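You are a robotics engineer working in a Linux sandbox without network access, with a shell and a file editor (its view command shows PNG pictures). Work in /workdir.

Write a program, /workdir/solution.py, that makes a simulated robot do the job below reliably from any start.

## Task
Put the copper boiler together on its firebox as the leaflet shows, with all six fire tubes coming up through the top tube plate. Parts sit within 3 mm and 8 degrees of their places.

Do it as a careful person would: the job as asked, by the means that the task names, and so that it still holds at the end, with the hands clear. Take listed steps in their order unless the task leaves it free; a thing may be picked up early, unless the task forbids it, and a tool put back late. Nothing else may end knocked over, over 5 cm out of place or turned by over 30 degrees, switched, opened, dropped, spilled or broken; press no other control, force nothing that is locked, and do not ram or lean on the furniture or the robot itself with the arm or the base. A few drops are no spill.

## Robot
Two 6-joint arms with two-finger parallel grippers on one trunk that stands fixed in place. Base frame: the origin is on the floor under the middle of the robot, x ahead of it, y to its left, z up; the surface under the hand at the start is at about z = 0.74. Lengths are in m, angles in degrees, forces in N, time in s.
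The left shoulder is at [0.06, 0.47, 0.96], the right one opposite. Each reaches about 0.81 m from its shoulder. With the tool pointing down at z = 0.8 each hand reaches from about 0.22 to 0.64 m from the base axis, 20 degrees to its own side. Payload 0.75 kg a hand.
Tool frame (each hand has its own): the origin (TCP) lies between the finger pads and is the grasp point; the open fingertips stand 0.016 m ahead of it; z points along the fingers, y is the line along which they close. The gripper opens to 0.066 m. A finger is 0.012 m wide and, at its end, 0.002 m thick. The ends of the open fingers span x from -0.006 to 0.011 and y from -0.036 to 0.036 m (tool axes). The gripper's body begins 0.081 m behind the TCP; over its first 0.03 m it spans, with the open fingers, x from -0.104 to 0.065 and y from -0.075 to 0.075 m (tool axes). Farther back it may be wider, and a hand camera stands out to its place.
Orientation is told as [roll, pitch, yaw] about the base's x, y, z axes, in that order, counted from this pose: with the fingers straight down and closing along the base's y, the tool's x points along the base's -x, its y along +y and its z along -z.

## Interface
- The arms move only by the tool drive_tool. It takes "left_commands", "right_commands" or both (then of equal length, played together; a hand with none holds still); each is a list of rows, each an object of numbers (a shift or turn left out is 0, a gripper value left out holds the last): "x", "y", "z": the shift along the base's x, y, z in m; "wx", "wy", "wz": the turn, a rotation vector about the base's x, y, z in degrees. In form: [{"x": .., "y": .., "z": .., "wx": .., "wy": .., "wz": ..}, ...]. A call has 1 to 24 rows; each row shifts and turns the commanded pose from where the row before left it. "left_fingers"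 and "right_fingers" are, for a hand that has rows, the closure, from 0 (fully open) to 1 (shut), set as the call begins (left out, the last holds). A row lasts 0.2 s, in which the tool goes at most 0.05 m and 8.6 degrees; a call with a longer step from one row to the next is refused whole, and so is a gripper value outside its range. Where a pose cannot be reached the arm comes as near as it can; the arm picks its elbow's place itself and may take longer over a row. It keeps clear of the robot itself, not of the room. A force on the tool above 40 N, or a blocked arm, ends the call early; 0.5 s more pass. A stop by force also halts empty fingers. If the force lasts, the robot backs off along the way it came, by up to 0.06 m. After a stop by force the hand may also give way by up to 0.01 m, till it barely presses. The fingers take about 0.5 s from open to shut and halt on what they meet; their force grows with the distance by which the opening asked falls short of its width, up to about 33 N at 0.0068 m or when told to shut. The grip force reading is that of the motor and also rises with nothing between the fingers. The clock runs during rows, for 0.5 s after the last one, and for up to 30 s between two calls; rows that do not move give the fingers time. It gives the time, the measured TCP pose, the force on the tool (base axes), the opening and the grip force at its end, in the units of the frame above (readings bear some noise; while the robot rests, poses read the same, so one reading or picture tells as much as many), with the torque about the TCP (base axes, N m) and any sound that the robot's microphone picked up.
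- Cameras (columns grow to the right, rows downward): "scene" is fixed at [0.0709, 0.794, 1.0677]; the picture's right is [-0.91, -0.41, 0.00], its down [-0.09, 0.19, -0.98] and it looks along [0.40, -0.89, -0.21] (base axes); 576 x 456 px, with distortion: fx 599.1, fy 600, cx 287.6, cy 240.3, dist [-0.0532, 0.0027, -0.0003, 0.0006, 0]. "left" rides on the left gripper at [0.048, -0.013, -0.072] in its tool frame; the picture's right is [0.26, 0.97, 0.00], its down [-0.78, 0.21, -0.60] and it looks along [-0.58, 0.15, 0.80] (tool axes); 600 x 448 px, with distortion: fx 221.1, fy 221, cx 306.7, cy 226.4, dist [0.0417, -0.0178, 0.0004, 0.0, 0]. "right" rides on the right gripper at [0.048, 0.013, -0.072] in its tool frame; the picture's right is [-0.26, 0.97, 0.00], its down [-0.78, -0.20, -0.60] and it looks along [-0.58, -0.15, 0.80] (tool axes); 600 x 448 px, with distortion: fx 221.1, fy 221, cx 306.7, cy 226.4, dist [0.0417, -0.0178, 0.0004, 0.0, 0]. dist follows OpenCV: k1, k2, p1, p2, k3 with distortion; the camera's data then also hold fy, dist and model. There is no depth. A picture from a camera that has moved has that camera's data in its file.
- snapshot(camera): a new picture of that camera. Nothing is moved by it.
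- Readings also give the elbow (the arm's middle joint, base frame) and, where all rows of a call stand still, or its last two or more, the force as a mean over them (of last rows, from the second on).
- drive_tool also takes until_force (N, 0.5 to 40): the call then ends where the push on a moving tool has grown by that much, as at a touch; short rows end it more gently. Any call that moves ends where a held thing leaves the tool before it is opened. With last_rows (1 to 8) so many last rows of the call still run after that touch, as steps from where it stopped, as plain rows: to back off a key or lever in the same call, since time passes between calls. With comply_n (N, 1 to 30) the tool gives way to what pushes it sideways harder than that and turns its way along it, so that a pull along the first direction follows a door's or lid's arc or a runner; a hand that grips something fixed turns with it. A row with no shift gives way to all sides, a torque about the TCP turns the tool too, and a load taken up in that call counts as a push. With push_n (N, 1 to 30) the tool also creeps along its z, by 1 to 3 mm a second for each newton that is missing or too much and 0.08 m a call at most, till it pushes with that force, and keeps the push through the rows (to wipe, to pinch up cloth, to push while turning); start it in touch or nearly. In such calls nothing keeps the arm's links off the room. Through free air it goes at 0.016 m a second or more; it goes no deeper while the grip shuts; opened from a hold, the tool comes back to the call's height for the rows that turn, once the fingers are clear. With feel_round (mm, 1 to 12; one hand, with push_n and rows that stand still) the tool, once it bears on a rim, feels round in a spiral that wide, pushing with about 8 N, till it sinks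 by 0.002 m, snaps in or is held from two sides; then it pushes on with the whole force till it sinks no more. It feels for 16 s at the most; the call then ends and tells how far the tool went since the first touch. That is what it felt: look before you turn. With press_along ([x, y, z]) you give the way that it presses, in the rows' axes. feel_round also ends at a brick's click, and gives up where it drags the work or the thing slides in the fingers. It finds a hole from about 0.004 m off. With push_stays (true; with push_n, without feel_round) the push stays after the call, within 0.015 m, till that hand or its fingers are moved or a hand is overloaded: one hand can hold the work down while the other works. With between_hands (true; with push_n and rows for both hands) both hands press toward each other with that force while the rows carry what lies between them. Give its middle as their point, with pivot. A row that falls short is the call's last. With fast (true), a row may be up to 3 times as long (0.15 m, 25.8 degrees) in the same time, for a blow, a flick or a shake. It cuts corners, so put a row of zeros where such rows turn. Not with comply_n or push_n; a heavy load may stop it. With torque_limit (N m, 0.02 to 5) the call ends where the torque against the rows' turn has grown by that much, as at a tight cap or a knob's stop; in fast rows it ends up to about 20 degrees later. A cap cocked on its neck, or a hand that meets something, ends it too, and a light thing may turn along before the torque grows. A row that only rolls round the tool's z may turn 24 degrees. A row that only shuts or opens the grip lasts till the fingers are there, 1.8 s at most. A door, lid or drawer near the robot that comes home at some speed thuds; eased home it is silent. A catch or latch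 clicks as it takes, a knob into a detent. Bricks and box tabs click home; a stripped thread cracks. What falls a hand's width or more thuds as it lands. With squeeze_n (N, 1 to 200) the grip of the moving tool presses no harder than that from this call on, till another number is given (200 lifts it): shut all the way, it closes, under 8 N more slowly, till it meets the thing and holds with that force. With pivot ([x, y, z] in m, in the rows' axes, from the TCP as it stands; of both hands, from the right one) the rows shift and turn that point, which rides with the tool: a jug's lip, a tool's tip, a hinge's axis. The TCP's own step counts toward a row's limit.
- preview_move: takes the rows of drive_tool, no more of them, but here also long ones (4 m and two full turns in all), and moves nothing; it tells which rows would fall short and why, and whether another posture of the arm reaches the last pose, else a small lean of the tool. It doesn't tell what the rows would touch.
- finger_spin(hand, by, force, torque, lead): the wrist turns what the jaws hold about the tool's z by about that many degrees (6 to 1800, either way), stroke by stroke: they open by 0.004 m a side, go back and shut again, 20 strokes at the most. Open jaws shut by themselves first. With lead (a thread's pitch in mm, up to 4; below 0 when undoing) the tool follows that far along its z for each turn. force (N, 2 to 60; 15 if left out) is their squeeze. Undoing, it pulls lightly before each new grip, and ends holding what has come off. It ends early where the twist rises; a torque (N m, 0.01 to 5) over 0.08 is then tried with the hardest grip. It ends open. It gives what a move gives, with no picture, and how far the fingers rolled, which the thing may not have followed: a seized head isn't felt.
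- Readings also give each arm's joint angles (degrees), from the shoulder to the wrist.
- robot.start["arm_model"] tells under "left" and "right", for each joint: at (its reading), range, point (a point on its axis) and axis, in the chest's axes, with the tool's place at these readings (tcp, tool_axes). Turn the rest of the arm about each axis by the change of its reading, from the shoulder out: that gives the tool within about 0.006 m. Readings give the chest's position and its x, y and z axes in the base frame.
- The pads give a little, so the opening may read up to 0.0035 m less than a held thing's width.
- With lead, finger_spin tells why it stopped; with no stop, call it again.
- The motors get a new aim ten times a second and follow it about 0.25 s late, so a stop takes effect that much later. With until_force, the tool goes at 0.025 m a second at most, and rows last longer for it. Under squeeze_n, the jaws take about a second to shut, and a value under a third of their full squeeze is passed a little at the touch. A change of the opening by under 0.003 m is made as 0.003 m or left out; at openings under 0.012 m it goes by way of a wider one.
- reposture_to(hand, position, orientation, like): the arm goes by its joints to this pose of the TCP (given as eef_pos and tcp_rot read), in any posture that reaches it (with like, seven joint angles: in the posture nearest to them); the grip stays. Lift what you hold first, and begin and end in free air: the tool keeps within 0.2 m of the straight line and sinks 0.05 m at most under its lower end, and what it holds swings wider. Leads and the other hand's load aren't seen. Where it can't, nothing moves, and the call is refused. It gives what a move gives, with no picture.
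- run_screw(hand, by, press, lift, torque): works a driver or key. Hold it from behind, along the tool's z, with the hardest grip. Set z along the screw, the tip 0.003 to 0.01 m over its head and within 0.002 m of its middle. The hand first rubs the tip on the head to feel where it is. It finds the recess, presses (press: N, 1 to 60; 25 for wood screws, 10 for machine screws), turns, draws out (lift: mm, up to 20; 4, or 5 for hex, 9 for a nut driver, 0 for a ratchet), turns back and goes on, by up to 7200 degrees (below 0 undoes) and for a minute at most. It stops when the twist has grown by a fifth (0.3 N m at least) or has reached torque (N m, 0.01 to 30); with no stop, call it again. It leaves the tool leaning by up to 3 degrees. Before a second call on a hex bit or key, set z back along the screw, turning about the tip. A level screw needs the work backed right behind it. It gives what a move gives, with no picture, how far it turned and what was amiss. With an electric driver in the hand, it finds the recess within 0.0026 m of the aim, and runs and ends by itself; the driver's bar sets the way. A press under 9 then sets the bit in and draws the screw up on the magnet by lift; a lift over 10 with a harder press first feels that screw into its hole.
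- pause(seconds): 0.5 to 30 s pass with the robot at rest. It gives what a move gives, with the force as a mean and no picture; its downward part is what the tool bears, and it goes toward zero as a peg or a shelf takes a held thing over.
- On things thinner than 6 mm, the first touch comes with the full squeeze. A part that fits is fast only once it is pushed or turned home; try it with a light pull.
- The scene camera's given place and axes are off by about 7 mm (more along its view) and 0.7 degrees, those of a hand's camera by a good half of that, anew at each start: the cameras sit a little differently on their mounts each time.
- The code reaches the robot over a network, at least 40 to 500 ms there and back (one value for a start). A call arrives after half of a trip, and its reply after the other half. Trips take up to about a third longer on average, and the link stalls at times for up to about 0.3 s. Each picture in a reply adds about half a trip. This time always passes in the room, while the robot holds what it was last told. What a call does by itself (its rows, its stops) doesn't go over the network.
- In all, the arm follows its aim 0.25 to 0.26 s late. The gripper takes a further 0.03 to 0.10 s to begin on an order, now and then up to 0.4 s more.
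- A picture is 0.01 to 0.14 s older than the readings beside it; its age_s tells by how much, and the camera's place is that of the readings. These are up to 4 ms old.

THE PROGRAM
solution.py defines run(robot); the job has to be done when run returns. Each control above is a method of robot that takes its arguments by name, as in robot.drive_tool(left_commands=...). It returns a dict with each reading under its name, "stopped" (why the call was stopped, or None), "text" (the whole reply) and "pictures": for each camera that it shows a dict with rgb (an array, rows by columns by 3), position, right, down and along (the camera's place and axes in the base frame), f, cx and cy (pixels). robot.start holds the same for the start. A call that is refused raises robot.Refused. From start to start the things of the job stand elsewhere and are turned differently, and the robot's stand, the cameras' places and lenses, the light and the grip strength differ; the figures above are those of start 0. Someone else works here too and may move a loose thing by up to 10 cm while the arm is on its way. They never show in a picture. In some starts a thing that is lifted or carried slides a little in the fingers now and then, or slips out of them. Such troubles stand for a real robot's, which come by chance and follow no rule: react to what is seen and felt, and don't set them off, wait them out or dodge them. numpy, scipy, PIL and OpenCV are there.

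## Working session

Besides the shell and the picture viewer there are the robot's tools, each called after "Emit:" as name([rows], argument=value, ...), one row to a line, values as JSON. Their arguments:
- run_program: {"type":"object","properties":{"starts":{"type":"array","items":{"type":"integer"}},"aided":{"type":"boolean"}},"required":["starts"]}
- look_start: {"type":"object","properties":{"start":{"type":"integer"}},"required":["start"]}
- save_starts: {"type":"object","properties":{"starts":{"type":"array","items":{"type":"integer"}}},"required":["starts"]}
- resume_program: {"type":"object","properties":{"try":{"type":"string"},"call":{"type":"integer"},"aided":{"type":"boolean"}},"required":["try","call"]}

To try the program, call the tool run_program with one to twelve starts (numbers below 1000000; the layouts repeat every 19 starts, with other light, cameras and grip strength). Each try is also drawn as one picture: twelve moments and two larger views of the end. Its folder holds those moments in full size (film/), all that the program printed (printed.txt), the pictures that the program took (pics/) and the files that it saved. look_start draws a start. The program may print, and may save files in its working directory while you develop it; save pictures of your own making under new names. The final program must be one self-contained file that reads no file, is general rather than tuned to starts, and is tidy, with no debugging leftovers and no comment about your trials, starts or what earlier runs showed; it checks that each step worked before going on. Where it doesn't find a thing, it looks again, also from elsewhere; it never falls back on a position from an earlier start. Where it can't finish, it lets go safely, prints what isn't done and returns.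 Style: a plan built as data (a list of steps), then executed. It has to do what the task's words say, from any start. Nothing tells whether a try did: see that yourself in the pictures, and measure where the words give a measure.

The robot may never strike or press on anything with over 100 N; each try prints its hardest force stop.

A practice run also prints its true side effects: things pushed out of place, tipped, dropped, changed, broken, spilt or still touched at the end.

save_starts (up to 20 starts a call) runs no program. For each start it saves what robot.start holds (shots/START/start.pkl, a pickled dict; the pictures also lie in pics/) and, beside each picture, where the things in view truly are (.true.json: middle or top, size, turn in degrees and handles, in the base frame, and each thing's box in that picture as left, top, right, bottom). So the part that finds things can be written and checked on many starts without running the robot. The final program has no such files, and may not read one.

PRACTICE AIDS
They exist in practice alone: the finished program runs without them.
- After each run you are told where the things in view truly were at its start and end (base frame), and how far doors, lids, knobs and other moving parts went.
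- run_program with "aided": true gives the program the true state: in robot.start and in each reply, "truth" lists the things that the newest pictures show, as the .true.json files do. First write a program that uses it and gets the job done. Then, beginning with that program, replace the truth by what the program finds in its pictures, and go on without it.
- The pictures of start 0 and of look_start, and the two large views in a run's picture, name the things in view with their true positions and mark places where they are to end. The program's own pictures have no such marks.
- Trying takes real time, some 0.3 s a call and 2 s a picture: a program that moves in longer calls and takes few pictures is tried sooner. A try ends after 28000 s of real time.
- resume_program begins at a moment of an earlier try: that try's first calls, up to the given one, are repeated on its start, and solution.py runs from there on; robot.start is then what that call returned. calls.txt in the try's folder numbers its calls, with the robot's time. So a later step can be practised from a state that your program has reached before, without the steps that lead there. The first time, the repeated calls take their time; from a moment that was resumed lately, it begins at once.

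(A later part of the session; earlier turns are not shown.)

```bash
cd /workdir/dev; cat src/1_geometry.py src/2_shapes.py src/3_world.py
```

```text
"""Puts the copper boiler together on its firebox.

One hand carries a part while the other hand's camera watches. Every picture is matched against
the outlines of the known shapes, and a Kalman filter turns the matches into the true poses of the
hands, the cameras and the parts. Lengths are in mm and angles in radians, except at the robot's
interface.
"""
import functools
import itertools
from collections import namedtuple

import cv2
import numpy as np
from numpy.linalg import inv, norm, solve
from scipy.spatial import ConvexHull
from scipy.spatial.transform import Rotation

DEG = np.pi / 180
X, Y, Z = np.eye(3)
HANDS = ("left", "right")
OTHER = {"left": "right", "right": "left"}
SIDE = {"left": 1, "right": -1}


# ---------------------------------------------------------------- poses

def pose(shift=(0, 0, 0), turn=(0, 0, 0)):
    """The 4x4 pose with this origin, turned by this rotation vector."""
    T = np.eye(4)
    T[:3, :3] = cv2.Rodrigues(np.array(turn, float))[0]
    T[:3, 3] = shift
    return T


def turned(axis, angle):
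    return pose(turn=axis * angle)


def twisted(twist):
    return pose(twist[:3], twist[3:])


def turn_of(T):
    return Rotation.from_matrix(T[:3, :3]).as_rotvec()


def between(A, B):
    """The shift and the turn, in base axes, that take pose A to pose B."""
    return B[:3, 3] - A[:3, 3], turn_of(B[:3, :3] @ A[:3, :3].T)


def blend(A, B, share):
    shift, turn = between(A, B)
    return pose(A[:3, 3] + share * shift, share * turn) @ pose(-A[:3, 3]) @ A


def carry(T, points):
    return np.asarray(points) @ T[:3, :3].T + T[:3, 3]


def adjoint(T):
    """Takes a twist from T's own frame to the frame that T is given in."""
    R = T[:3, :3]
    return np.block([[R, np.cross(T[:3, 3], R.T).T], [0 * R, R]])


def unit(v):
    return v / (norm(v, axis=-1, keepdims=True) + 1e-12)


def angle_between(a, b):
    return np.arccos(np.clip(unit(a) @ unit(b), -1, 1))


def radial(angle):
    return np.stack([np.cos(angle), np.sin(angle), 0 * angle], -1)


def spread(shift, degrees):
    """Standard deviations of a twist, from those of its shift and its turn."""
    return np.r_[np.broadcast_to(shift, 3), np.broadcast_to(degrees, 3) * DEG]


def about(place, shift, degrees):
    """The covariance of a body's twist when it shifts at, and turns about, this point or frame."""
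    A = adjoint(place if np.ndim(place) == 2 else pose(place))
    return A @ np.diag(spread(shift, degrees) ** 2) @ A.T


def cov_root(cov):
    values, vectors = np.linalg.eigh(cov)
    return vectors * np.sqrt(np.maximum(values, 0))


DOWN = turned(Y, np.pi)     # the tool with its fingers straight down


# ---------------------------------------------------------------- shapes

# By what the logarithm of (r, g, b) falls from a thing of this colour to its surroundings.
CONTRAST = {"copper": (3.3, -3.3, 0), "brass": (0, 2, -2), "wood": (5, 0, -5), "blue": (-5, 0, 5),
            "black": (-.83, -.83, -.83), "hole": (-.74, -.74, -.74), "plain": (0, 0, 0),
            "robot": (0, 0, 0)}
COLOURS = list(CONTRAST)
CONTRASTS = np.array(list(CONTRAST.values()))
EDGE_STEP = 3.0


def line_samples(a, b, step=EDGE_STEP):
    """Points along a straight edge, and its direction at each."""
    count = max(1, int(norm(b - a) / step + .37))
    points = a + (np.arange(count)[:, None] + .5) / count * (b - a)
    return points, np.tile(unit(b - a), (count, 1))


def ring_samples(radius, z):
    angles = np.linspace(0, 2 * np.pi, 12 * (1 + int(radius / 7.3)), endpoint=False)
    return radius * radial(angles) + z * Z, radial(angles + np.pi / 2)


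def stacked(rows):
    return tuple(np.concatenate(column) for column in zip(*rows))


class Turned:
    """A solid of revolution about z, given by the corners (r, z) of its section."""

    def __init__(self, colour, *corners):
        self.colour, self.traced = COLOURS.index(colour), True
        self.start = np.array(corners, float)
        self.run = np.roll(self.start, -1, 0) - self.start
        self.rings = [ring_samples(r, z) for r, z in self.start if r > 0]
        self.cloud = np.vstack([ring_samples(r + share * dr, z + share * dz)[0]
                                for (r, z), (dr, dz) in zip(self.start, self.run) if r > 0
                                for share in np.arange(0, 1, 12 / max(12, abs(dz)))])

    def edges(self, eye):
        rows = list(self.rings)
        for (r, z), (dr, dz) in zip(self.start, self.run):
            cosine = (r + dr / dz * (eye[2] - z)) / norm(eye[:2]) if dz > 2 else 1
            for side in (1, -1) if abs(cosine) < 1 else ():
                out = radial(np.arctan2(eye[1], eye[0]) + side * np.arccos(cosine))
                rows.append(line_samples(out * r + Z * z, out * (r + dr) + Z * (z + dz)))
        return stacked(rows)

    def hit(self, eye, rays):
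        (r, z), (dr, dz) = self.start.T[:, :, None], self.run.T[:, :, None]
        at_eye, slope = r * dz + dr * (eye[2] - z), dr * rays[:, 2]
        a = dz ** 2 * (1 - rays[:, 2] ** 2) - slope ** 2 + 1e-12
        b = dz ** 2 * (rays[:, :2] @ eye[:2]) - at_eye * slope
        c = dz ** 2 * (eye[:2] @ eye[:2]) - at_eye ** 2
        t = (np.sqrt(np.maximum(b * b - a * c, 0)) * np.array([[[1]], [[-1]]]) - b) / a
        out = np.hypot(eye[0] + t * rays[:, 0], eye[1] + t * rays[:, 1]) - r
        up = eye[2] + t * rays[:, 2] - z
        along, length = out * dr + up * dz, np.hypot(dr, dz)
        on = (along >= 0) & (along <= length ** 2) & (abs(out * dz - up * dr) < .002 * length)
        return np.where(on & (t > 0), t, np.inf).min((0, 1))

    def distance(self, points):
        offset = np.c_[norm(points[:, :2], axis=1), points[:, 2]][:, None] - self.start
        share = np.clip((offset * self.run).sum(2) / (self.run ** 2).sum(1), 0, 1)
        gap = norm(offset - share[..., None] * self.run, axis=2).min(1)
        rise = offset[..., 1] / (self.run[:, 1] + 1e-9)
        crossings = (rise >= 0) & (rise < 1) & (offset[..., 0] < rise * self.run[:, 0])
        return np.where(crossings.sum(1) % 2, -gap, gap)


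class Block:
    """A convex solid between two level rectangles, each given as (x0, x1, y0, y1, z)."""

    def __init__(self, colour, first, second, traced=False):
        self.colour, self.traced = COLOURS.index(colour), traced
        corners = np.array([[(x0, y0, z), (x1, y0, z), (x1, y1, z), (x0, y1, z)]
                            for x0, x1, y0, y1, z in (first, second)], float)
        self.planes = np.unique(ConvexHull(corners.reshape(-1, 3)).equations.round(5), axis=0)
        self.ends = [(corners[i, j - 1], corners[i, j]) for i in (0, 1) for j in range(4)]
        self.ends += list(zip(*corners))
        self.cloud = np.vstack([*corners] + [line_samples(a, b, max(7, norm(b - a) / 12))[0]
                                             for a, b in self.ends])

    def edges(self, eye):
        return stacked(line_samples(a + 1.5 * unit(b - a), b - 1.5 * unit(b - a), 5)
                       for a, b in self.ends)

    def hit(self, eye, rays):
        slope = rays @ self.planes[:, :3].T + 1e-12
        t = -(self.planes[:, :3] @ eye + self.planes[:, 3]) / slope
        enter = np.where(slope < 0, t, -np.inf).max(1)
        leave = np.where(slope > 0, t, np.inf).min(1)
        return np.where((enter > 0) & (enter < leave), enter, np.inf)

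    def distance(self, points):
        return (points @ self.planes[:, :3].T + self.planes[:, 3]).max(1)


def box(colour, x, y, z, traced=False):
    return Block(colour, (*x, *y, z[0]), (*x, *y, z[1]), traced)


class Shape:
    """Some solids, and marks: edges within one colour, as (points, directions, outward, colours)."""

    def __init__(self, *solids, marks=None):
        self.solids, self.marks = solids, marks
        self.cloud = np.vstack([solid.cloud for solid in solids])
        self.middle = (self.cloud.min(0) + self.cloud.max(0)) / 2
        self.radius = norm(self.cloud - self.middle, axis=1).max()

    def distance(self, points):
        return np.min([solid.distance(points) for solid in self.solids], 0)


def gap_between(a, A, b, B):
    T = inv(B) @ A
    apart = norm(carry(T, a.middle) - b.middle) - a.radius - b.radius
    if apart > 40:
        return apart
    return min(b.distance(carry(T, a.cloud)).min(), a.distance(carry(inv(T), b.cloud)).min())


def gap(moving, T, bodies):
    """The least distance from the (shape, pose in the tool)s, with the tool at T, to the bodies."""
    return min((gap_between(shape, T @ at, *body) for shape, at in moving for body in bodies),
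               default=np.inf)


def hole_marks(radius, z):
    points, directions = ring_samples(radius, z)
    colours = np.full(len(points), COLOURS.index("hole"))
    return stacked((points + centre, directions, points - z * Z, colours) for centre in HOLES)


def finger_marks(opening):
    """The edges that the two fingers show to their own hand's camera."""
    rows = []
    for side in (1, -1):
        for a, b, out in (((7, 0, 13.2), (2, 0, 13.2), (0, -1, 1)),
                          ((-1.6, .3, 9.9), (-23.3, 6.3, -50), (-1, -1, 0)),
                          ((9.6, 3.6, 10.9), (17.6, 19.6, -27.9), (1, 1, 0))):
            a, b = ((np.array(end) + Y * opening / 2) * (1, side, 1) for end in (a, b))
            points, directions = line_samples(a, b, min(2.5, norm(b - a) / 5))
            rows.append((points, directions, 0 * points + np.multiply(out, (1, side, 1)),
                         np.full(len(points), COLOURS.index("black"))))
    return stacked(rows)


@functools.lru_cache(maxsize=None)
def gripper_shape(hand, opening):
    """A hand in its tool frame: two fingers, the rail, the camera, its mount and the wrist."""
    sections = ((-1.5, 10, 0, 3.5, 14.5), (-18, 18.7, 3, 22, -30), (-27, 30, 5, 27, -60),
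                (-27, 33, 3, 27, -81))
    fingers = [Block("robot", *((x0, x1, *sorted((side * (y0 + opening / 2),
                                                  side * (y1 + opening / 2))), z)
                                for x0, x1, y0, y1, z in pair))
               for side in (1, -1) for pair in zip(sections, sections[1:])]
    lens = -13 * SIDE[hand]
    return Shape(*fingers, box("robot", (-35, 35), (-75, 75), (-111, -81)),
                 box("robot", (35, 68), (lens - 22, lens + 22), (-111, -62)),
                 box("robot", (-104, -35), (-45, 45), (-125, -81)),
                 box("robot", (-40, 40), (-35, 35), (-230, -111)))


# The racks' frame and the firebox's lie on the board, with x pointing away from the robot.
WORKPLACE = np.array([400, 0, 749])     # around where the search begins
TABLE = -9
HOLES = 18.5 * radial(np.arange(30, 360, 60) * DEG)
RACK_SLOTS = [(x, y, 4) for y in (-135, 135) for x in (-64, -30, 4)]
SURROUNDINGS = Shape(box("wood", (-400, 600), (-900, 900), (-60, TABLE)),
                     box("plain", (-195, 95), (-320, 320), (TABLE, 0)),
                     Block("plain", (113, 310, -245, 245, TABLE), (238, 310, -245, 245, 258)))
PLATFORM = Shape(box("robot", (-400, 208), (-900, 900), (600, 843)))     # the robot's, in the base frame

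# period: the turn about its axis that maps a thing onto itself, 0 if any does;
# grip: the height on it where the pads take it; width: how thick it is there;
# reversible: either end may be down; rolls: it can lie on its side.
Kind = namedtuple("Kind", "label shape period grip width weight reversible rolls",
                  defaults=(0, 0, 0, False, False))
RACKS = Kind("tube racks", Shape(box("wood", (-80, 20), (-148, -122), (0, 20), True),
                                 box("wood", (-80, 20), (122, 148), (0, 20), True)), 2 * np.pi)
FIREBOX = Kind("firebox", Shape(box("blue", (-54.8, 54.8), (-59.6, 59.6), (0, 13.8), True),
                                Turned("black", (0, 13.8), (35.6, 13.8), (33.8, 44), (0, 44)),
                                Turned("copper", (0, 44), (27, 44), (27, 69.5), (0, 69.5)),
                                box("robot", (-43, -28), (-16, 16), (12, 40)),
                                marks=hole_marks(4.72, 69.5)), 2 * np.pi)
TUBE = Kind("fire tube", Shape(Turned("copper", (0, .3), (4.35, .3), (4.35, 84.5), (0, 84.5))),
            0, grip=79, width=9, weight=.15, reversible=True, rolls=True)
SHELL = Kind("shell", Shape(Turned("copper", (27.6, .2), (29.9, .2), (29.9, 89.8), (27.6, 89.8))),
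             0, grip=70, width=60, weight=2, reversible=True, rolls=True)
PLATE = Kind("top tube plate",
             Shape(Turned("copper", (0, 0), (27.1, 0), (27.1, 5.8), (29.9, 5.8), (29.9, 9.7), (7.7, 9.7),
                          (7.7, 25.5), (0, 25.5)), marks=hole_marks(6.2, 9.7)),
             60 * DEG, grip=22.5, width=16, weight=.7)
HOOD = Kind("smoke hood",
            Shape(Turned("black", (0, 0), (30, 0), (30, 12.4), (14.7, 25.4), (7.9, 28), (7.9, 39.8),
                         (0, 39.8))),
            0, grip=37, width=16, weight=.5)
FUNNEL = Kind("funnel",
              Shape(Turned("black", (0, 0), (10.95, 0), (10.95, 55.9), (0, 55.9)),
                    Turned("brass", (0, 55.9), (11.35, 55.9), (13.55, 60.1), (13.55, 62.2), (11.4, 65), (0, 65))),
              0, grip=42, width=22, weight=.3, rolls=True)

# Places and heights of a part's foot in the firebox's frame. seat: where it ends; over: from where
# it comes straight down; rims: where it starts to go into or over something; let_go: where it is freed.
Step = namedtuple("Step", "label kind seat over rims let_go")
PLAN = [*(Step(f"fire tube {number}", TUBE, HOLES[hole] + 54 * Z, 100, (70,), 62)
          for number, hole in enumerate((0, 5, 4, 1, 2, 3), 1)),
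        Step("shell", SHELL, 44 * Z, 160, (139, 70), 45),
        Step("top tube plate", PLATE, 128 * Z, 165, (139,), 128),
        Step("smoke hood", HOOD, 138 * Z, 178, (150,), 138),
        Step("funnel", FUNNEL, 164.5 * Z, 200, (178,), 165)]


# ---------------------------------------------------------------- the arms' geometry

SHOULDER = {hand: np.array([60, 470 * SIDE[hand], 960]) for hand in HANDS}
LINKS = ((0, 0, 0), (0, 0, 0), (59.55, 0, 300), (0, 0, 300), (0, 0, 0), (0, 0, 0))
WRIST_TO_TCP = 200
LOWEST = np.array([-165, -95, 22, -140, 14, -168]) * DEG     # the joint ranges that are used
HIGHEST = np.array([165, 66, 160, 140, 120, 168]) * DEG


def forward(hand, q):
    """The tool's pose at these joint angles, and each joint's twist in the base frame."""
    T, axes, points = pose(SHOULDER[hand]), [], []
    for link, axis, angle in zip(LINKS, (-SIDE[hand] * Z, Y, Y) + (-SIDE[hand] * Z, Y, -SIDE[hand] * Z), q):
        T = T @ pose(link, axis * angle)
        axes.append(T[:3, :3] @ axis)
        points.append(T[:3, 3])
    return T @ pose(WRIST_TO_TCP * Z), np.c_[np.cross(points, axes), axes].T


def backward(hand, T):
    """The joint angles, with the elbow up, that give the tool this pose, or None."""
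    x, y, z = T[:3, 3] - WRIST_TO_TCP * T[:3, 2] - SHOULDER[hand]
    upper, fore, crank = norm(LINKS[2]), LINKS[3][2], np.arctan2(LINKS[2][0], LINKS[2][2])
    cosine = (x * x + y * y + z * z - upper ** 2 - fore ** 2) / (2 * upper * fore)
    if abs(cosine) > 1:
        return None
    waist, bend = np.arctan2(y, x), np.arccos(cosine)
    lean = np.arctan2(np.hypot(x, y), z) - np.arctan2(fore * np.sin(bend), upper + fore * cosine)
    R = (turned(Z, waist) @ turned(Y, lean + bend))[:3, :3].T @ T[:3, :3]
    sign = -SIDE[hand]
    return np.array([sign * waist, lean - crank, bend + crank, sign * np.arctan2(R[1, 2], R[0, 2]),
                     np.arccos(np.clip(R[2, 2], -1, 1)), sign * np.arctan2(R[2, 1], -R[2, 0])])


def strain(q):
    """How awkward a posture is: 0 for an easy one, infinite outside the ranges."""
    if q is None or (q < LOWEST).any() or (q > HIGHEST).any():
        return np.inf
    return (max(0, 50 - q[2] / DEG) / 15) ** 2 + (max(0, 35 - q[4] / DEG) / 12) ** 2 + .3 * q[3] ** 2


def levers(hand, q):
    """For the elbow, the wrist and the tool: their lever (m) about each joint under gravity."""
    T, twists = forward(hand, q)
    elbow = carry(pose(SHOULDER[hand], -SIDE[hand] * Z * q[0]) @ turned(Y, q[1]), LINKS[2])
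    points = np.array([elbow, T[:3, 3] - WRIST_TO_TCP * T[:3, 2], T[:3, 3]])
    return -(twists[2] + points[:, 1:2] * twists[3] - points[:, :1] * twists[4]) / 1000


def flaw_effects(hand, q):
    """How far each flaw of an arm turns each joint: offsets, sag of its own, sag under a load."""
    lever, one = levers(hand, q), np.eye(6)
    sags = [one[joint] * lever[point, joint] for point, joint in SAGS]
    return np.vstack([one, sags, (one * lever[2])[1:5]]).T


SAGS = ((0, 1), (1, 1), (2, 1), (1, 2), (2, 2), (2, 3), (2, 4))     # (point, joint)
LOAD = slice(13, 17)
FLAW_SPREAD = np.r_[[2] * 6, [2] * 7, [0] * 4] * DEG
WANDER = spread(.5, .15)    # what the flaws leave unexplained of the tool's pose
WANDER_RANGE = 150          # the travel over which that changes
PICTURE_NOISE = spread((.0005, .0005, .005), .1)    # of a match; the shift is a share of the range


# ---------------------------------------------------------------- what is where

class World:
    """A tree of frames under the base and the two arms, with one covariance for all their errors."""

    def __init__(self):
        self.cov = np.zeros((0, 0))
        self.slot, self.parent, self.local = {}, {}, {}
        self.joints, self.flaws = {}, {}

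    def _reserve(self, name, sigma):
        if name not in self.slot:
            self.slot[name] = slice(len(self.cov), len(self.cov) + len(sigma))
            self.cov = np.pad(self.cov, (0, len(sigma)))
        self._forget(self.slot[name], sigma)

    def _forget(self, slot, sigma):
        self.cov[slot] = self.cov[:, slot] = 0
        self.cov[slot, slot] = np.diag(sigma ** 2)

    def add_arm(self, hand, q, mount):
        self._reserve(hand, FLAW_SPREAD)
        self.joints[hand], self.flaws[hand] = q, np.zeros(len(FLAW_SPREAD))
        self.put(hand + " tool", hand, pose(), WANDER)
        self.put(hand + " camera", hand + " tool", mount, spread(4, .45))

    def put(self, name, parent, local, sigma):
        """Sets a frame anew, at this pose in its parent."""
        self._reserve(name, sigma)
        self.parent[name], self.local[name] = parent, local

    def frame(self, name):
        """A frame's pose, and its twist in the base frame for each error."""
        J = np.zeros((6, len(self.cov)))
        if name is None:
            return pose(), J
        if name in HANDS:
            effects = flaw_effects(name, self.joints[name])
            T, twists = forward(name, self.joints[name] + effects @ self.flaws[name])
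            J[:, self.slot[name]] = twists @ effects
            return T, J
        T, J = self.frame(self.parent[name])
        T = T @ self.local[name]
        J[:, self.slot[name]] = adjoint(T)
        return T, J

    def pose(self, name):
        return self.frame(name)[0]

    def relative(self, name, base):
        """One frame's pose in another, and its twist there, in its own axes, for each error."""
        (A, J), (B, K) = self.frame(name), self.frame(base)
        return inv(B) @ A, adjoint(inv(A)) @ (J - K)

    def tool_at(self, hand, q):
        """Where the tool truly is when the joints read q."""
        return forward(hand, q + flaw_effects(hand, q) @ self.flaws[hand])[0] @ self.local[hand + " tool"]

    def joints_for(self, hand, T):
        """What the joints must read for the tool to be at T, or None."""
        true = backward(hand, T @ inv(self.local[hand + " tool"]))
        if true is None:
            return None
        return true - flaw_effects(hand, true - self.flaws[hand][:6]) @ self.flaws[hand]

    def arm_moved(self, hand, q):
        shift, turn = between(forward(hand, self.joints[hand])[0], forward(hand, q)[0])
        kept = np.exp(-(norm(shift) + 150 * norm(turn)) / WANDER_RANGE)
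        tool = hand + " tool"
        slot = self.slot[tool]
        self.joints[hand], self.local[tool] = q, blend(pose(), self.local[tool], kept)
        self.cov[slot] *= kept
        self.cov[:, slot] *= kept
        self.cov[slot, slot] += np.diag((1 - kept ** 2) * WANDER ** 2)

    def load_changed(self, hand, degrees_per_m):
        self.flaws[hand][LOAD] = 0
        start = self.slot[hand].start
        self._forget(slice(start + LOAD.start, start + LOAD.stop), np.full(4, degrees_per_m * DEG))

    def attach(self, name, parent):
        """From now on the frame moves with this parent."""
        self.local[name], rows = self.relative(name, parent)
        self.parent[name] = parent
        change = np.eye(len(self.cov))
        change[self.slot[name]] = rows
        self.cov = change @ self.cov @ change.T

    def loosen(self, name, cov):
        self.cov[self.slot[name], self.slot[name]] += cov

    def correct(self, H, information, pull):
        """Takes in a measurement of the twist H x, given in information form."""
        gain = self.cov @ H.T @ inv(np.eye(len(H)) + information @ H @ self.cov @ H.T)
        error = gain @ pull
        self.cov -= gain @ information @ H @ self.cov
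        self.cov = (self.cov + self.cov.T) / 2
        for name, slot in self.slot.items():
            if name in HANDS:
                self.flaws[name] += error[slot]
            else:
                self.local[name] = self.local[name] @ twisted(error[slot])
```

```bash
cd /workdir/dev; cat src/4_vision.py src/5_rig.py
```

```text
# ---------------------------------------------------------------- matching outlines to pictures

Edges = namedtuple("Edges", "points directions outward colours")
Match = namedtuple("Match", "twist information pull quality count")
EDGE_NOISE = .35    # px, of one point on an edge
EDGE_SWELL = .25    # px, by which blur makes a whole thing look fatter or thinner
SHAPE_ERROR = .13   # mm, by which the shapes are off
SEARCH_RANGE = (222, 520)


def likeness(inside, outside, colours):
    """From 0 to 1, how much two log colours look like the edge of a thing of this colour."""
    glare = (colours == COLOURS.index("copper")) * (inside[..., 0] > np.log(235))
    fall = inside - outside
    return np.clip((fall * CONTRASTS[colours]).sum(-1) + 2 * glare * fall[..., 0], 0, 1)


class View:
    """A picture with its lens. Points are in the camera's frame: right, down, along."""

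    def __init__(self, picture):
        self.focal = np.array([picture["f"], picture["fy"]])
        self.centre = np.array([picture["cx"], picture["cy"]])
        self.lens = picture["dist"]
        self.rgb = cv2.GaussianBlur(picture["rgb"].astype(np.float32), (0, 0), .6)
        self.log = np.log(self.rgb + 8)
        self.size = np.array(self.rgb.shape[1::-1])

    def project(self, points):
        flat = points[..., :2] / np.maximum(points[..., 2:], 1e-3)
        r2 = np.minimum((flat ** 2).sum(-1, keepdims=True), 3.6)
        skew = np.array([self.lens[3], self.lens[2]])
        stretch = 1 + self.lens[0] * r2 + self.lens[1] * r2 ** 2 + 2 * (flat @ skew)[..., None]
        return (flat * stretch + skew * r2) * self.focal + self.centre

    def rays(self, pixels):
        points = np.c_[(pixels - self.centre) / self.focal, np.ones(len(pixels))]
        for _ in range(6):
            points[:, :2] += (pixels - self.project(points)) / self.focal
        return points

    def shows(self, points):
        pixels = self.project(points)
        return (points[..., 2] > 15) & (pixels > 4).all(-1) & (pixels < self.size - 5).all(-1)

    @staticmethod
    def sample(image, pixels):
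        return cv2.remap(image, pixels.astype(np.float32), None, cv2.INTER_LINEAR,
                         borderMode=cv2.BORDER_REPLICATE)

    def trace(self, T, edges):
        """The pixels of edges at pose T, their outward normals, and the outward motion per twist."""
        points = carry(T, edges.points)
        pixels = self.project(points)
        flow = np.stack([self.project(points + .01 * axis) - pixels for axis in T[:3, :3].T], -1) * 100
        normals = unit(np.einsum("nij,nj->ni", flow, edges.directions)[:, ::-1] * (-1, 1))
        motion = np.einsum("ni,nij->nj", normals, flow)
        sign = np.sign((motion * edges.outward).sum(1))[:, None]
        return pixels, sign * normals, sign * np.c_[motion, np.cross(edges.points, motion)]

    def contrast(self, pixels, step, colours):
        """From 0 to 1, how much each pixel looks like the edge of a thing of its colour."""
        return likeness(self.sample(self.log, pixels - step), self.sample(self.log, pixels + step), colours)

    def nearest_edges(self, pixels, normals, colours, reach):
        """How far along each normal the likeliest edge lies, and how clear it is."""
        offsets = np.arange(-reach - 3, reach + 3.01, .5)
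        line = pixels[:, None] + offsets[:, None] * normals[:, None]
        across = normals[:, None, ::-1] * (-1, 1)
        rgb = np.mean([self.sample(self.rgb, line + k * across) for k in (-1, 0, 1)], 0)
        log, offsets = np.log(rgb + 8), offsets[6:-6]
        slope = norm(rgb[:, 7:-5] - rgb[:, 5:-7], axis=2)
        clear = likeness(log[:, 2:-10], log[:, 10:-2], colours[:, None])
        clear[:, [0, -1]] = 0
        clear[:, 1:-1] *= (slope[:, 1:-1] >= slope[:, :-2]) & (slope[:, 1:-1] > slope[:, 2:])
        merit = clear * np.sqrt(slope) * np.exp(-.5 * (offsets / (.6 * reach)) ** 2)
        rows, best = np.arange(len(pixels)), np.clip(merit.argmax(1), 1, len(offsets) - 2)
        a, b, c = (slope[rows, best + k] for k in (-1, 0, 1))
        peak = .25 * np.clip((a - c) / np.minimum(a - 2 * b + c, -1e-6), -1, 1)
        return offsets[best] + peak, clear[rows, best]


def cast(bodies, points):
    """The range and the colour of what the camera sees toward each point among (shape, pose)s."""
    rays = unit(points)
    reach, colour = np.full(len(rays), np.inf), np.full(len(rays), -1)
    for shape, T in bodies:
        middle = carry(T, shape.middle)
        near = np.flatnonzero(middle @ middle - (rays @ middle) ** 2 < shape.radius ** 2)
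        for solid in shape.solids if len(near) else ():
            t = solid.hit(-T[:3, 3] @ T[:3, :3], rays[near] @ T[:3, :3])
            first = t < reach[near]
            reach[near[first]], colour[near[first]] = t[first], solid.colour
    return reach, colour


def outline(view, shape, T, others):
    """The edges of a shape at pose T that the camera sees against something of another colour."""
    bodies, eye = others + [(shape, T)], -T[:3, 3] @ T[:3, :3]

    def keep(edges, chosen):
        return Edges(*(column[chosen] for column in edges))

    def beside(edges, pixels):
        """How far behind the edges, and in what colour, the scene lies so many pixels outside."""
        ranges = norm(edges.points - eye, axis=1)
        offset = edges.outward * ranges[:, None] * pixels / view.focal[0]
        reach, colour = cast(bodies, carry(T, edges.points + offset))
        return reach - ranges, colour

    rows = []
    for solid in shape.solids:
        if solid.traced:
            points, directions = solid.edges(eye)
            across = unit(np.cross(points - eye, directions))
            rows += [(points, directions, side * across, np.full(len(points), solid.colour))
                     for side in (1, -1)]
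    edges = Edges(*stacked(rows))
    edges = keep(edges, view.shows(carry(T, edges.points)))
    for pixels in (.2, 2):
        behind, colour = beside(edges, -pixels)
        edges = keep(edges, (colour == edges.colours) & (abs(behind) < 6 + 6 * pixels))
        behind, colour = beside(edges, pixels)
        edges = keep(edges, (colour != edges.colours) & (colour != COLOURS.index("robot"))
                     & (behind > -4 - 3 * pixels))
    if shape.marks:
        marks = Edges(*shape.marks)
        marks = keep(marks._replace(outward=unit(marks.outward)), view.shows(carry(T, marks.points)))
        for pixels in (-2, 2):
            marks = keep(marks, abs(beside(marks, pixels)[0]) < 4)
        edges = Edges(*stacked([edges, marks]))
    return edges


def rough_guesses(view, T, edges, root):
    """The few twists, in units of their spread, that put the outline on the most contrast."""
    _, normals, motion = view.trace(T, edges)
    doubt = np.sqrt(np.mean(((motion @ root) ** 2).sum(1)))
    if doubt < 1.5:
        return np.zeros((1, 6))
    some = np.linspace(0, len(normals) - 1, min(len(normals), 150)).astype(int)
    random, guesses = np.random.default_rng(0), np.zeros((1, 6))
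    for scatter, children, kept in ((1.3, int(min(4000, 150 * doubt)), 40), (.35, 25, 12), (.12, 25, 3)):
        brood = guesses.repeat(children, 0)
        guesses = np.vstack([guesses, brood + scatter * random.normal(size=brood.shape)])
        twists = guesses @ root.T
        turns = Rotation.from_rotvec(twists[:, 3:]).as_matrix()
        points = edges.points[some] @ turns.transpose(0, 2, 1) + twists[:, None, :3]
        step = normals[some] * np.clip(.25 * scatter * doubt, 2, 4)
        score = view.contrast(view.project(carry(T, points)), step, edges.colours[some]).mean(1)
        guesses = guesses[np.argsort(.004 * (guesses ** 2).sum(1) - score)[:kept]]
    return guesses


def settle(view, T, edges, root, guess, reaches):
    """Pulls an outline onto the picture's edges. Gives the new guess and the match."""
    state = np.r_[guess, 0]
    error = SHAPE_ERROR * view.focal[0] / norm(carry(T, edges.points.mean(0)))
    noise, swell = np.hypot(EDGE_NOISE, error), np.full(len(edges.points), np.hypot(EDGE_SWELL, error))
    for reach in reaches:
        pixels, normals, _ = view.trace(T @ twisted(root @ state[:6]), edges)
        offsets, clear = view.nearest_edges(pixels, normals, edges.colours, reach)
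        found = pixels + offsets[:, None] * normals
        for _ in range(3):
            pixels, _, motion = view.trace(T @ twisted(root @ state[:6]), edges)
            miss = ((found - pixels) * normals).sum(1) - swell * state[6]
            weight = clear / (1 + (miss / (.25 * reach)) ** 2) ** 2 / noise ** 2
            A = np.c_[motion @ root, swell]
            step = solve(A.T * weight @ A + np.eye(7), A.T @ (weight * miss) - state)
            before, state = state, state + step
    A = np.c_[motion, swell]
    information = A.T * weight @ A + np.diag([0] * 6 + [1])
    pull = A.T @ (weight * (miss + A @ np.r_[root @ before[:6], before[6]]))
    shared = information[:6, 6] / information[6, 6]
    quality = np.mean((clear > .3) & (abs(miss) < max(1, 2.6 * noise)))
    return state[:6], Match(root @ state[:6], information[:6, :6] - np.outer(shared, information[6, :6]),
                            pull[:6] - shared * pull[6], quality, len(miss))


def match(view, T, cov, edges_at):
    """Matches a body expected at pose T, with this covariance of its twist. None if it is hidden."""
    root, edges = cov_root(cov), edges_at(T)
    if len(edges.points) < 12:
        return None
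    tries = [settle(view, T, edges, root, guess, (5, 3, 2))
             for guess in rough_guesses(view, T, edges, root)]
    guess, best = max(tries, key=lambda tried: tried[1].quality - .004 * tried[0] @ tried[0])
    edges = edges_at(T @ twisted(best.twist))
    if len(edges.points) < 12:
        return None
    return settle(view, T, edges, root, guess, (3, 2, 2))[1]


def resting_poses(kind):
    """The ways that a thing can rest on a level surface: first standing, then on its side."""
    half = min(kind.period / 2, 45 * DEG)
    yield [turned(Z, turn) for turn in np.arange(-half, half + .01, 15 * DEG)]
    if kind.rolls:
        lying = pose(Z * kind.shape.cloud[:, 0].max(), Y * np.pi / 2)
        yield [turned(Z, turn * DEG) @ lying for turn in range(0, 180 if kind.reversible else 360, 12)]


def sweep(view, surface, shape, rests, known):
    """Slides a shape over a level surface in the picture. Gives its likeliest poses there.

    The known things hide what lies behind them, and their own edges don't count.
    """
    pixels = np.mgrid[0:view.size[1]:3, 0:view.size[0]:3][::-1].transpose(1, 2, 0)
    rays = unit(view.rays(pixels.reshape(-1, 2)))
    eye, level = inv(surface)[:3, 3], rays @ surface[:3, :3]
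    reach, colour = cast(known, rays)
    height = eye[2] + np.minimum(reach, 5000) * level[:, 2]
    free = (level[:, 2] < -.1) & (height < np.where(colour == COLOURS.index("plain"), 80, 8))
    mask = cv2.resize(free.reshape(pixels.shape[:2]).astype(np.float32), None, fx=3, fy=3)
    options = []
    for rest in rests:
        middle = carry(rest, shape.middle)
        spots = eye - middle + level[free] * (middle[2] - eye[2]) / level[free, 2:]
        spots = spots[(abs(spots[:, :2]) < SEARCH_RANGE).all(1) & (norm(spots - eye, axis=1) < 2.1 * view.focal[0])]
        cells, members = np.unique(np.round(spots / 90), axis=0, return_inverse=True)
        for group in (spots[members.ravel() == cell] for cell in range(len(cells))):
            T = surface @ pose(group.mean(0)) @ rest
            edges = outline(view, shape, T, [])
            if len(edges.points) >= 12:
                edges = Edges(*(column[::1 + len(column) // 60] for column in edges))
                step = 3 * view.trace(T, edges)[1]
                at = view.project(carry(T, edges.points) + ((group - group.mean(0)) @ surface[:3, :3].T)[:, None])
                score = (view.contrast(at, step, edges.colours) * view.sample(mask, at - step)).mean(1)
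                options.append((score.max(), pose(group[score.argmax()]) @ rest))
    options.sort(key=lambda option: -option[0])
    return [T for score, T in options[:6] if score > max(.15, .6 * options[0][0])]


# ---------------------------------------------------------------- moving and looking

class Trouble(Exception):
    """Something did not go as meant."""


class NoWay(Trouble):
    """An arm can't get to where it should."""


PAD = np.array([3.5, 0, 6])     # the middle of the pads in the tool frame
FULL_OPENING = 66
GIVE = np.array([0, .6, .4, 1.5, 1, 0])     # degrees per N m
STICKY = np.array([1, 1, 1, 0, 0, 0], bool)     # the joints that have play


def wide_opening(kind):
    return min(kind.width + 18, FULL_OPENING)


def free_opening(kind):
    return min(kind.width + (6 if kind is TUBE else 8), FULL_OPENING)


def orientation(angles):
    """The tool's turn for a roll, pitch and yaw as the robot tells them."""
    return pose(turn=Rotation.from_euler("xyz", angles, degrees=True).as_rotvec()) @ DOWN


def read_pose(reply, hand):
    return pose(np.multiply(reply[hand + "_eef_pos"], 1000)) @ orientation(reply[hand + "_tcp_rot"])


def read_joints(reply, hand):
    """The joint angles, made finer with the pose that is read beside them."""
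    q = np.delete(reply[hand + "_joint angles"], 2) * DEG
    T, twists = forward(hand, q)
    weight = 1 / spread(.1, .04)
    rows = np.vstack([adjoint(pose(-T[:3, 3])) @ twists * weight[:, None], np.eye(6) / (.035 * DEG)])
    miss = np.concatenate(between(T, read_pose(reply, hand)))
    return q + np.linalg.lstsq(rows, np.r_[miss * weight, np.zeros(6)], rcond=None)[0]


def camera_pose(picture):
    axes = np.array([picture[axis] for axis in ("right", "down", "along")]).T
    return pose(np.multiply(picture["position"], 1000), Rotation.from_matrix(axes).as_rotvec())


def usual_lag(hand, q, weight):
    """How far the command is ahead of each joint when that turns backward and forward."""
    elbow, wrist, tool = levers(hand, q)
    sag = np.array([0, .24 - .67 * elbow[1] - .46 * wrist[1] - 2.42 * tool[1],
                    -.52 + 1.5 * (tool[2] - wrist[2]), -3.6 * tool[3], -3.1 * tool[4], 0])
    play = np.array([.14, .63 + 1.17 * wrist[1], .36, .03, .05, .05])
    return (sag - weight * GIVE * tool + np.outer((-1, 1), play)) * DEG


class Rig:
    """The robot's arms and cameras. It leads the joints through their play and keeps the world true."""

    def __init__(self, robot):
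        self.robot, self.world = robot, World()
        self.kinds = {}     # of the things whose places are known
        self.held = dict.fromkeys(HANDS)
        self.adrift = {}    # whether a hand's command is only guessed, since a call ended early
        self.lag = {hand: np.zeros((2, 6)) for hand in HANDS}
        self.command, self.opening, self.views, self.reply = {}, {}, {}, robot.start

    def wake(self, postures):
        """Takes the arms to these poses and measures how the cameras sit on them."""
        for hand in HANDS:
            self.jump(hand, postures[hand])
        self.reply = self.robot.pause(seconds=1)
        for hand in HANDS:
            mount = inv(read_pose(self.reply, hand)) @ camera_pose(self.picture(hand))
            self.world.add_arm(hand, read_joints(self.reply, hand), mount)
        self.take_in(self.reply)

    def jump(self, hand, T):
        """Goes to a pose by the robot's own means, after which its command is known exactly."""
        angles = Rotation.from_matrix((T @ DOWN)[:3, :3]).as_euler("xyz", degrees=True)
        self.reply = self.robot.reposture_to(
            hand=hand, position=(T[:3, 3] / 1000).tolist(), orientation=angles.tolist(),
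            like=np.insert(backward(hand, T) / DEG, 2, 0).tolist())
        self.command[hand], self.adrift[hand] = T, False
        if self.world.joints:
            self.take_in(self.reply)

    def take_in(self, reply):
        self.reply = reply
        for hand in HANDS:
            self.world.arm_moved(hand, read_joints(reply, hand))
            self.opening[hand] = 1000 * reply[hand + "_opening"]

    def send(self, hand, poses, **options):
        """Commands these tool poses, one a row where the step allows it."""
        rows = []
        for T in poses:
            shift, turn = between(self.command[hand], T)
            count = 1 + int(max(norm(shift) / 48, norm(turn) / (8.3 * DEG)))
            values = (np.r_[shift / 1000, turn / DEG] / count).tolist()
            rows += [(dict(zip(("x", "y", "z", "wx", "wy", "wz"), values)),
                      blend(self.command[hand], T, (i + 1) / count)) for i in range(count)]
            self.command[hand] = T
        for first in range(0, len(rows), 24):
            commands, aims = zip(*rows[first:first + 24])
            self.take_in(self.robot.drive_tool(**{hand + "_commands": list(commands)}, **options))
            if self.reply["stopped"]:
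                self.command[hand], self.adrift[hand] = read_pose(self.reply, hand), True
                raise Trouble(f"the {hand} arm was stopped ({self.reply['stopped']})")
            shift, turn = between(read_pose(self.reply, hand), aims[-1])
            if any("out of reach" in key for key in self.reply) or norm(shift) > 45 or norm(turn) > 10 * DEG:
                self.command[hand] = self.command_for(hand, self.world.joints[hand], 0)
                self.adrift[hand] = True
                raise NoWay(f"the {hand} arm fell short of its aim")
            if self.held[hand] and not self.feels(hand, self.kinds[self.held[hand]]):
                raise Trouble(f"the {self.kinds[self.held[hand]].label} has left the fingers")

    def command_for(self, hand, q, way):
        """The commanded pose that brings the joints to q as they turn these ways, or leaves them there."""
        weight = self.kinds[self.held[hand]].weight if self.held[hand] else 0
        back, ahead = usual_lag(hand, q, weight) + self.lag[hand]
        return forward(hand, q + (ahead + back) / 2 + way * (ahead - back) / 2)[0]

    def drive(self, hand, path, free=True):
        """Leads the joints along a path, then eases the command so that they stay.

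        In free air, what the joints miss their aim by corrects their lag.
        """
        path = np.vstack([self.world.joints[hand], path])
        ways = np.sign(np.diff(path, axis=0)) * (abs(np.diff(path, axis=0)) > .004 * DEG)
        poses = [self.command_for(hand, q, way) for q, way in zip(path[1:], ways)]
        self.send(hand, poses + poses[-1:] * 3 + [self.command_for(hand, path[-1], 0)])
        if free:
            miss = np.clip(path[-1] - self.world.joints[hand], -DEG, DEG)
            share = np.where(STICKY, abs(ways[-1]) * (.3 + .15 * np.outer((-1, 1), ways[-1])), .2)
            self.lag[hand] += share * miss

    def line(self, hand, start, goal, step):
        """The joint path of a straight move of the tool, or None."""
        shift, turn = between(start, goal)
        count = 1 + int((norm(shift) + 200 * norm(turn)) / step)
        path = [self.world.joints_for(hand, blend(start, goal, (i + 1) / count)) for i in range(count)]
        slack = 6 * DEG
        if any(q is None or (q < LOWEST - slack).any() or (q > HIGHEST + slack / 2).any() for q in path):
            return None
        return path

    def glide(self, hand, goal, step=8, free=True):
        path = self.line(hand, self.tool(hand), goal, step)
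        if path is None:
            raise NoWay(f"the {hand} arm can't reach its aim")
        self.drive(hand, path, free)

    def grip(self, hand, opening):
        self.send(hand, [self.command[hand]] * 3,
                  **{hand + "_fingers": float(np.clip(1 - opening / FULL_OPENING, 0, 1))})

    def feels(self, hand, kind):
        return abs(self.opening[hand] - kind.width + 1) < 4

    def hold(self, hand, name):
        """Notes a grip: the pads centre a part between them and set its axis square to their closing."""
        world, kind = self.world, self.kinds[name]
        world.attach(name, hand + " tool")
        world.load_changed(hand, max(.3, kind.weight / 2))
        self.held[hand] = name
        pads = inv(world.local[name]) @ pose(PAD)
        world.loosen(name, about(pads, (.5, 2, .5), (2, 2, 2 * bool(kind.period))))
        T, H = world.relative(name, hand + " tool")
        closing, point = T[1, :3], carry(inv(T), PAD)[2] * Z
        rows = np.array([np.r_[closing, np.cross(point, closing)] / .25,
                         np.r_[0, 0, 0, np.cross(Z, closing)] / (.7 * DEG)])
        misses = -np.array([carry(T, point)[1] / .25, closing[2] / (.7 * DEG)])
        world.correct(rows @ H, np.eye(2), misses)

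    def release(self, hand):
        name, self.held[hand] = self.held[hand], None
        self.world.attach(name, "racks")
        self.world.loosen(name, about(self.kinds[name].shape.middle, 2, 2))
        self.world.load_changed(hand, 0)
        self.grip(hand, free_opening(self.kinds[name]))

    def tool(self, hand):
        return self.world.pose(hand + " tool")

    def picture(self, hand):
        return self.robot.snapshot(camera=hand)["pictures"][hand]

    def snap(self, hand):
        self.views[hand] = View(self.picture(hand))

    def put(self, name, kind, parent, local, cov):
        self.world.put(name, parent, local, np.zeros(6))
        self.world.loosen(name, cov)
        self.kinds[name] = kind

    def bodies(self, without=()):
        """The known things and the hands, as (shape, pose)."""
        bodies = [(kind.shape, self.world.pose(name)) for name, kind in self.kinds.items()
                  if name not in without]
        bodies.append((PLATFORM, pose()))
        if "racks" in self.kinds and "board" not in without:
            bodies.append((SURROUNDINGS, self.world.pose("racks")))
        return bodies + [(gripper_shape(hand, round(self.opening[hand])), self.tool(hand))
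                         for hand in HANDS if hand not in without]

    def take_match(self, name, hand, found):
        T, H = self.world.relative(name, hand + " camera")
        middle = carry(T, self.kinds[name].shape.middle if name in self.kinds else PAD)
        sight = pose(middle, unit(np.cross(Z, middle)) * angle_between(Z, middle))
        noise = adjoint(inv(T) @ sight) * PICTURE_NOISE * np.repeat((norm(middle), 1), 3)
        soften = inv(np.eye(6) + found.information @ noise @ noise.T)
        self.world.correct(H, soften @ found.information, soften @ found.pull)

    def see_fingers(self, hand):
        """Measures how the camera sits over the fingers."""
        view, marks = self.views[hand], Edges(*finger_marks(self.opening[hand]))
        T, H = self.world.relative(hand + " tool", hand + " camera")
        found = match(view, T, H @ self.world.cov @ H.T,
                      lambda at: Edges(*(column[view.shows(carry(at, marks.points))] for column in marks)))
        if found and found.quality > .7:
            self.take_match(hand + " tool", hand, found)

    def seen_from(self, hand, without=()):
        to_camera = inv(self.world.pose(hand + " camera"))
        return [(shape, to_camera @ at) for shape, at in self.bodies(without)]

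    def compare(self, name, hand, doubt=0):
        """Matches a known thing to a hand's last picture, allowing it this much more covariance."""
        T, H = self.world.relative(name, hand + " camera")
        view, others = self.views[hand], self.seen_from(hand, without=[name])
        return match(view, T, H @ self.world.cov @ H.T + doubt,
                     lambda at: outline(view, self.kinds[name].shape, at, others))

    def has_shifted(self, name, hand, jolt):
        """Whether the picture fits clearly better if the thing had a sudden shift of this covariance."""
        found = self.compare(name, hand)
        if found is None or found.quality > .92:
            return False
        shifted = self.compare(name, hand, jolt)
        return bool(shifted and shifted.quality > max(found.quality + .08, .6)
                    and shifted.count > .6 * found.count)

    def see(self, name, hand):
        """Updates the world from one thing in a picture: True if it is there, None if it is hidden."""
        found = self.compare(name, hand)
        if found and found.quality > .55:
            self.take_match(name, hand, found)
            return True
        return False if found and found.count > 18 else None

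    def find(self, name, kind, hand):
        """Searches a hand's last picture for a thing whose place is unknown, and enters it if it is there."""
        view, part = self.views[hand], kind is not FIREBOX
        parent = "racks" if "racks" in self.kinds else None
        floor = pose(part * TABLE / 2 * Z) if parent else pose(WORKPLACE)
        surface = self.world.relative(parent, hand + " camera")[0] @ floor
        known, solid = self.seen_from(hand), self.seen_from(hand, without=HANDS)
        for rests in resting_poses(kind):
            options = []
            for at in sweep(view, surface, kind.shape, rests, known):
                T, level = surface @ at, inv(at) @ pose(carry(at, kind.shape.middle))
                cov = about(level, (4, 4, 6), (7, 7, 8)) if part else about(level, (8, 8, 12), (3, 3, 7))
                found = match(view, T, cov, lambda here: outline(view, kind.shape, here, known))
                if found and found.count > .6 * len(outline(view, kind.shape, T, []).points):
                    if gap([(kind.shape, twisted(found.twist))], T, solid) > -10:
                        options.append((found.quality, found, at, level))
            quality, found, at, level = max(options, key=lambda option: option[0], default=[0] * 4)
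            if quality > .66:
                self.put(name, kind, parent, floor @ at,
                         about(level, (30, 30, 6), (9, 9, 15)) if part else
                         about(level, (50, 50, .3 if parent else 3), (.05, .05, 15)))
                self.take_match(name, hand, found)
                return True
        return False
```

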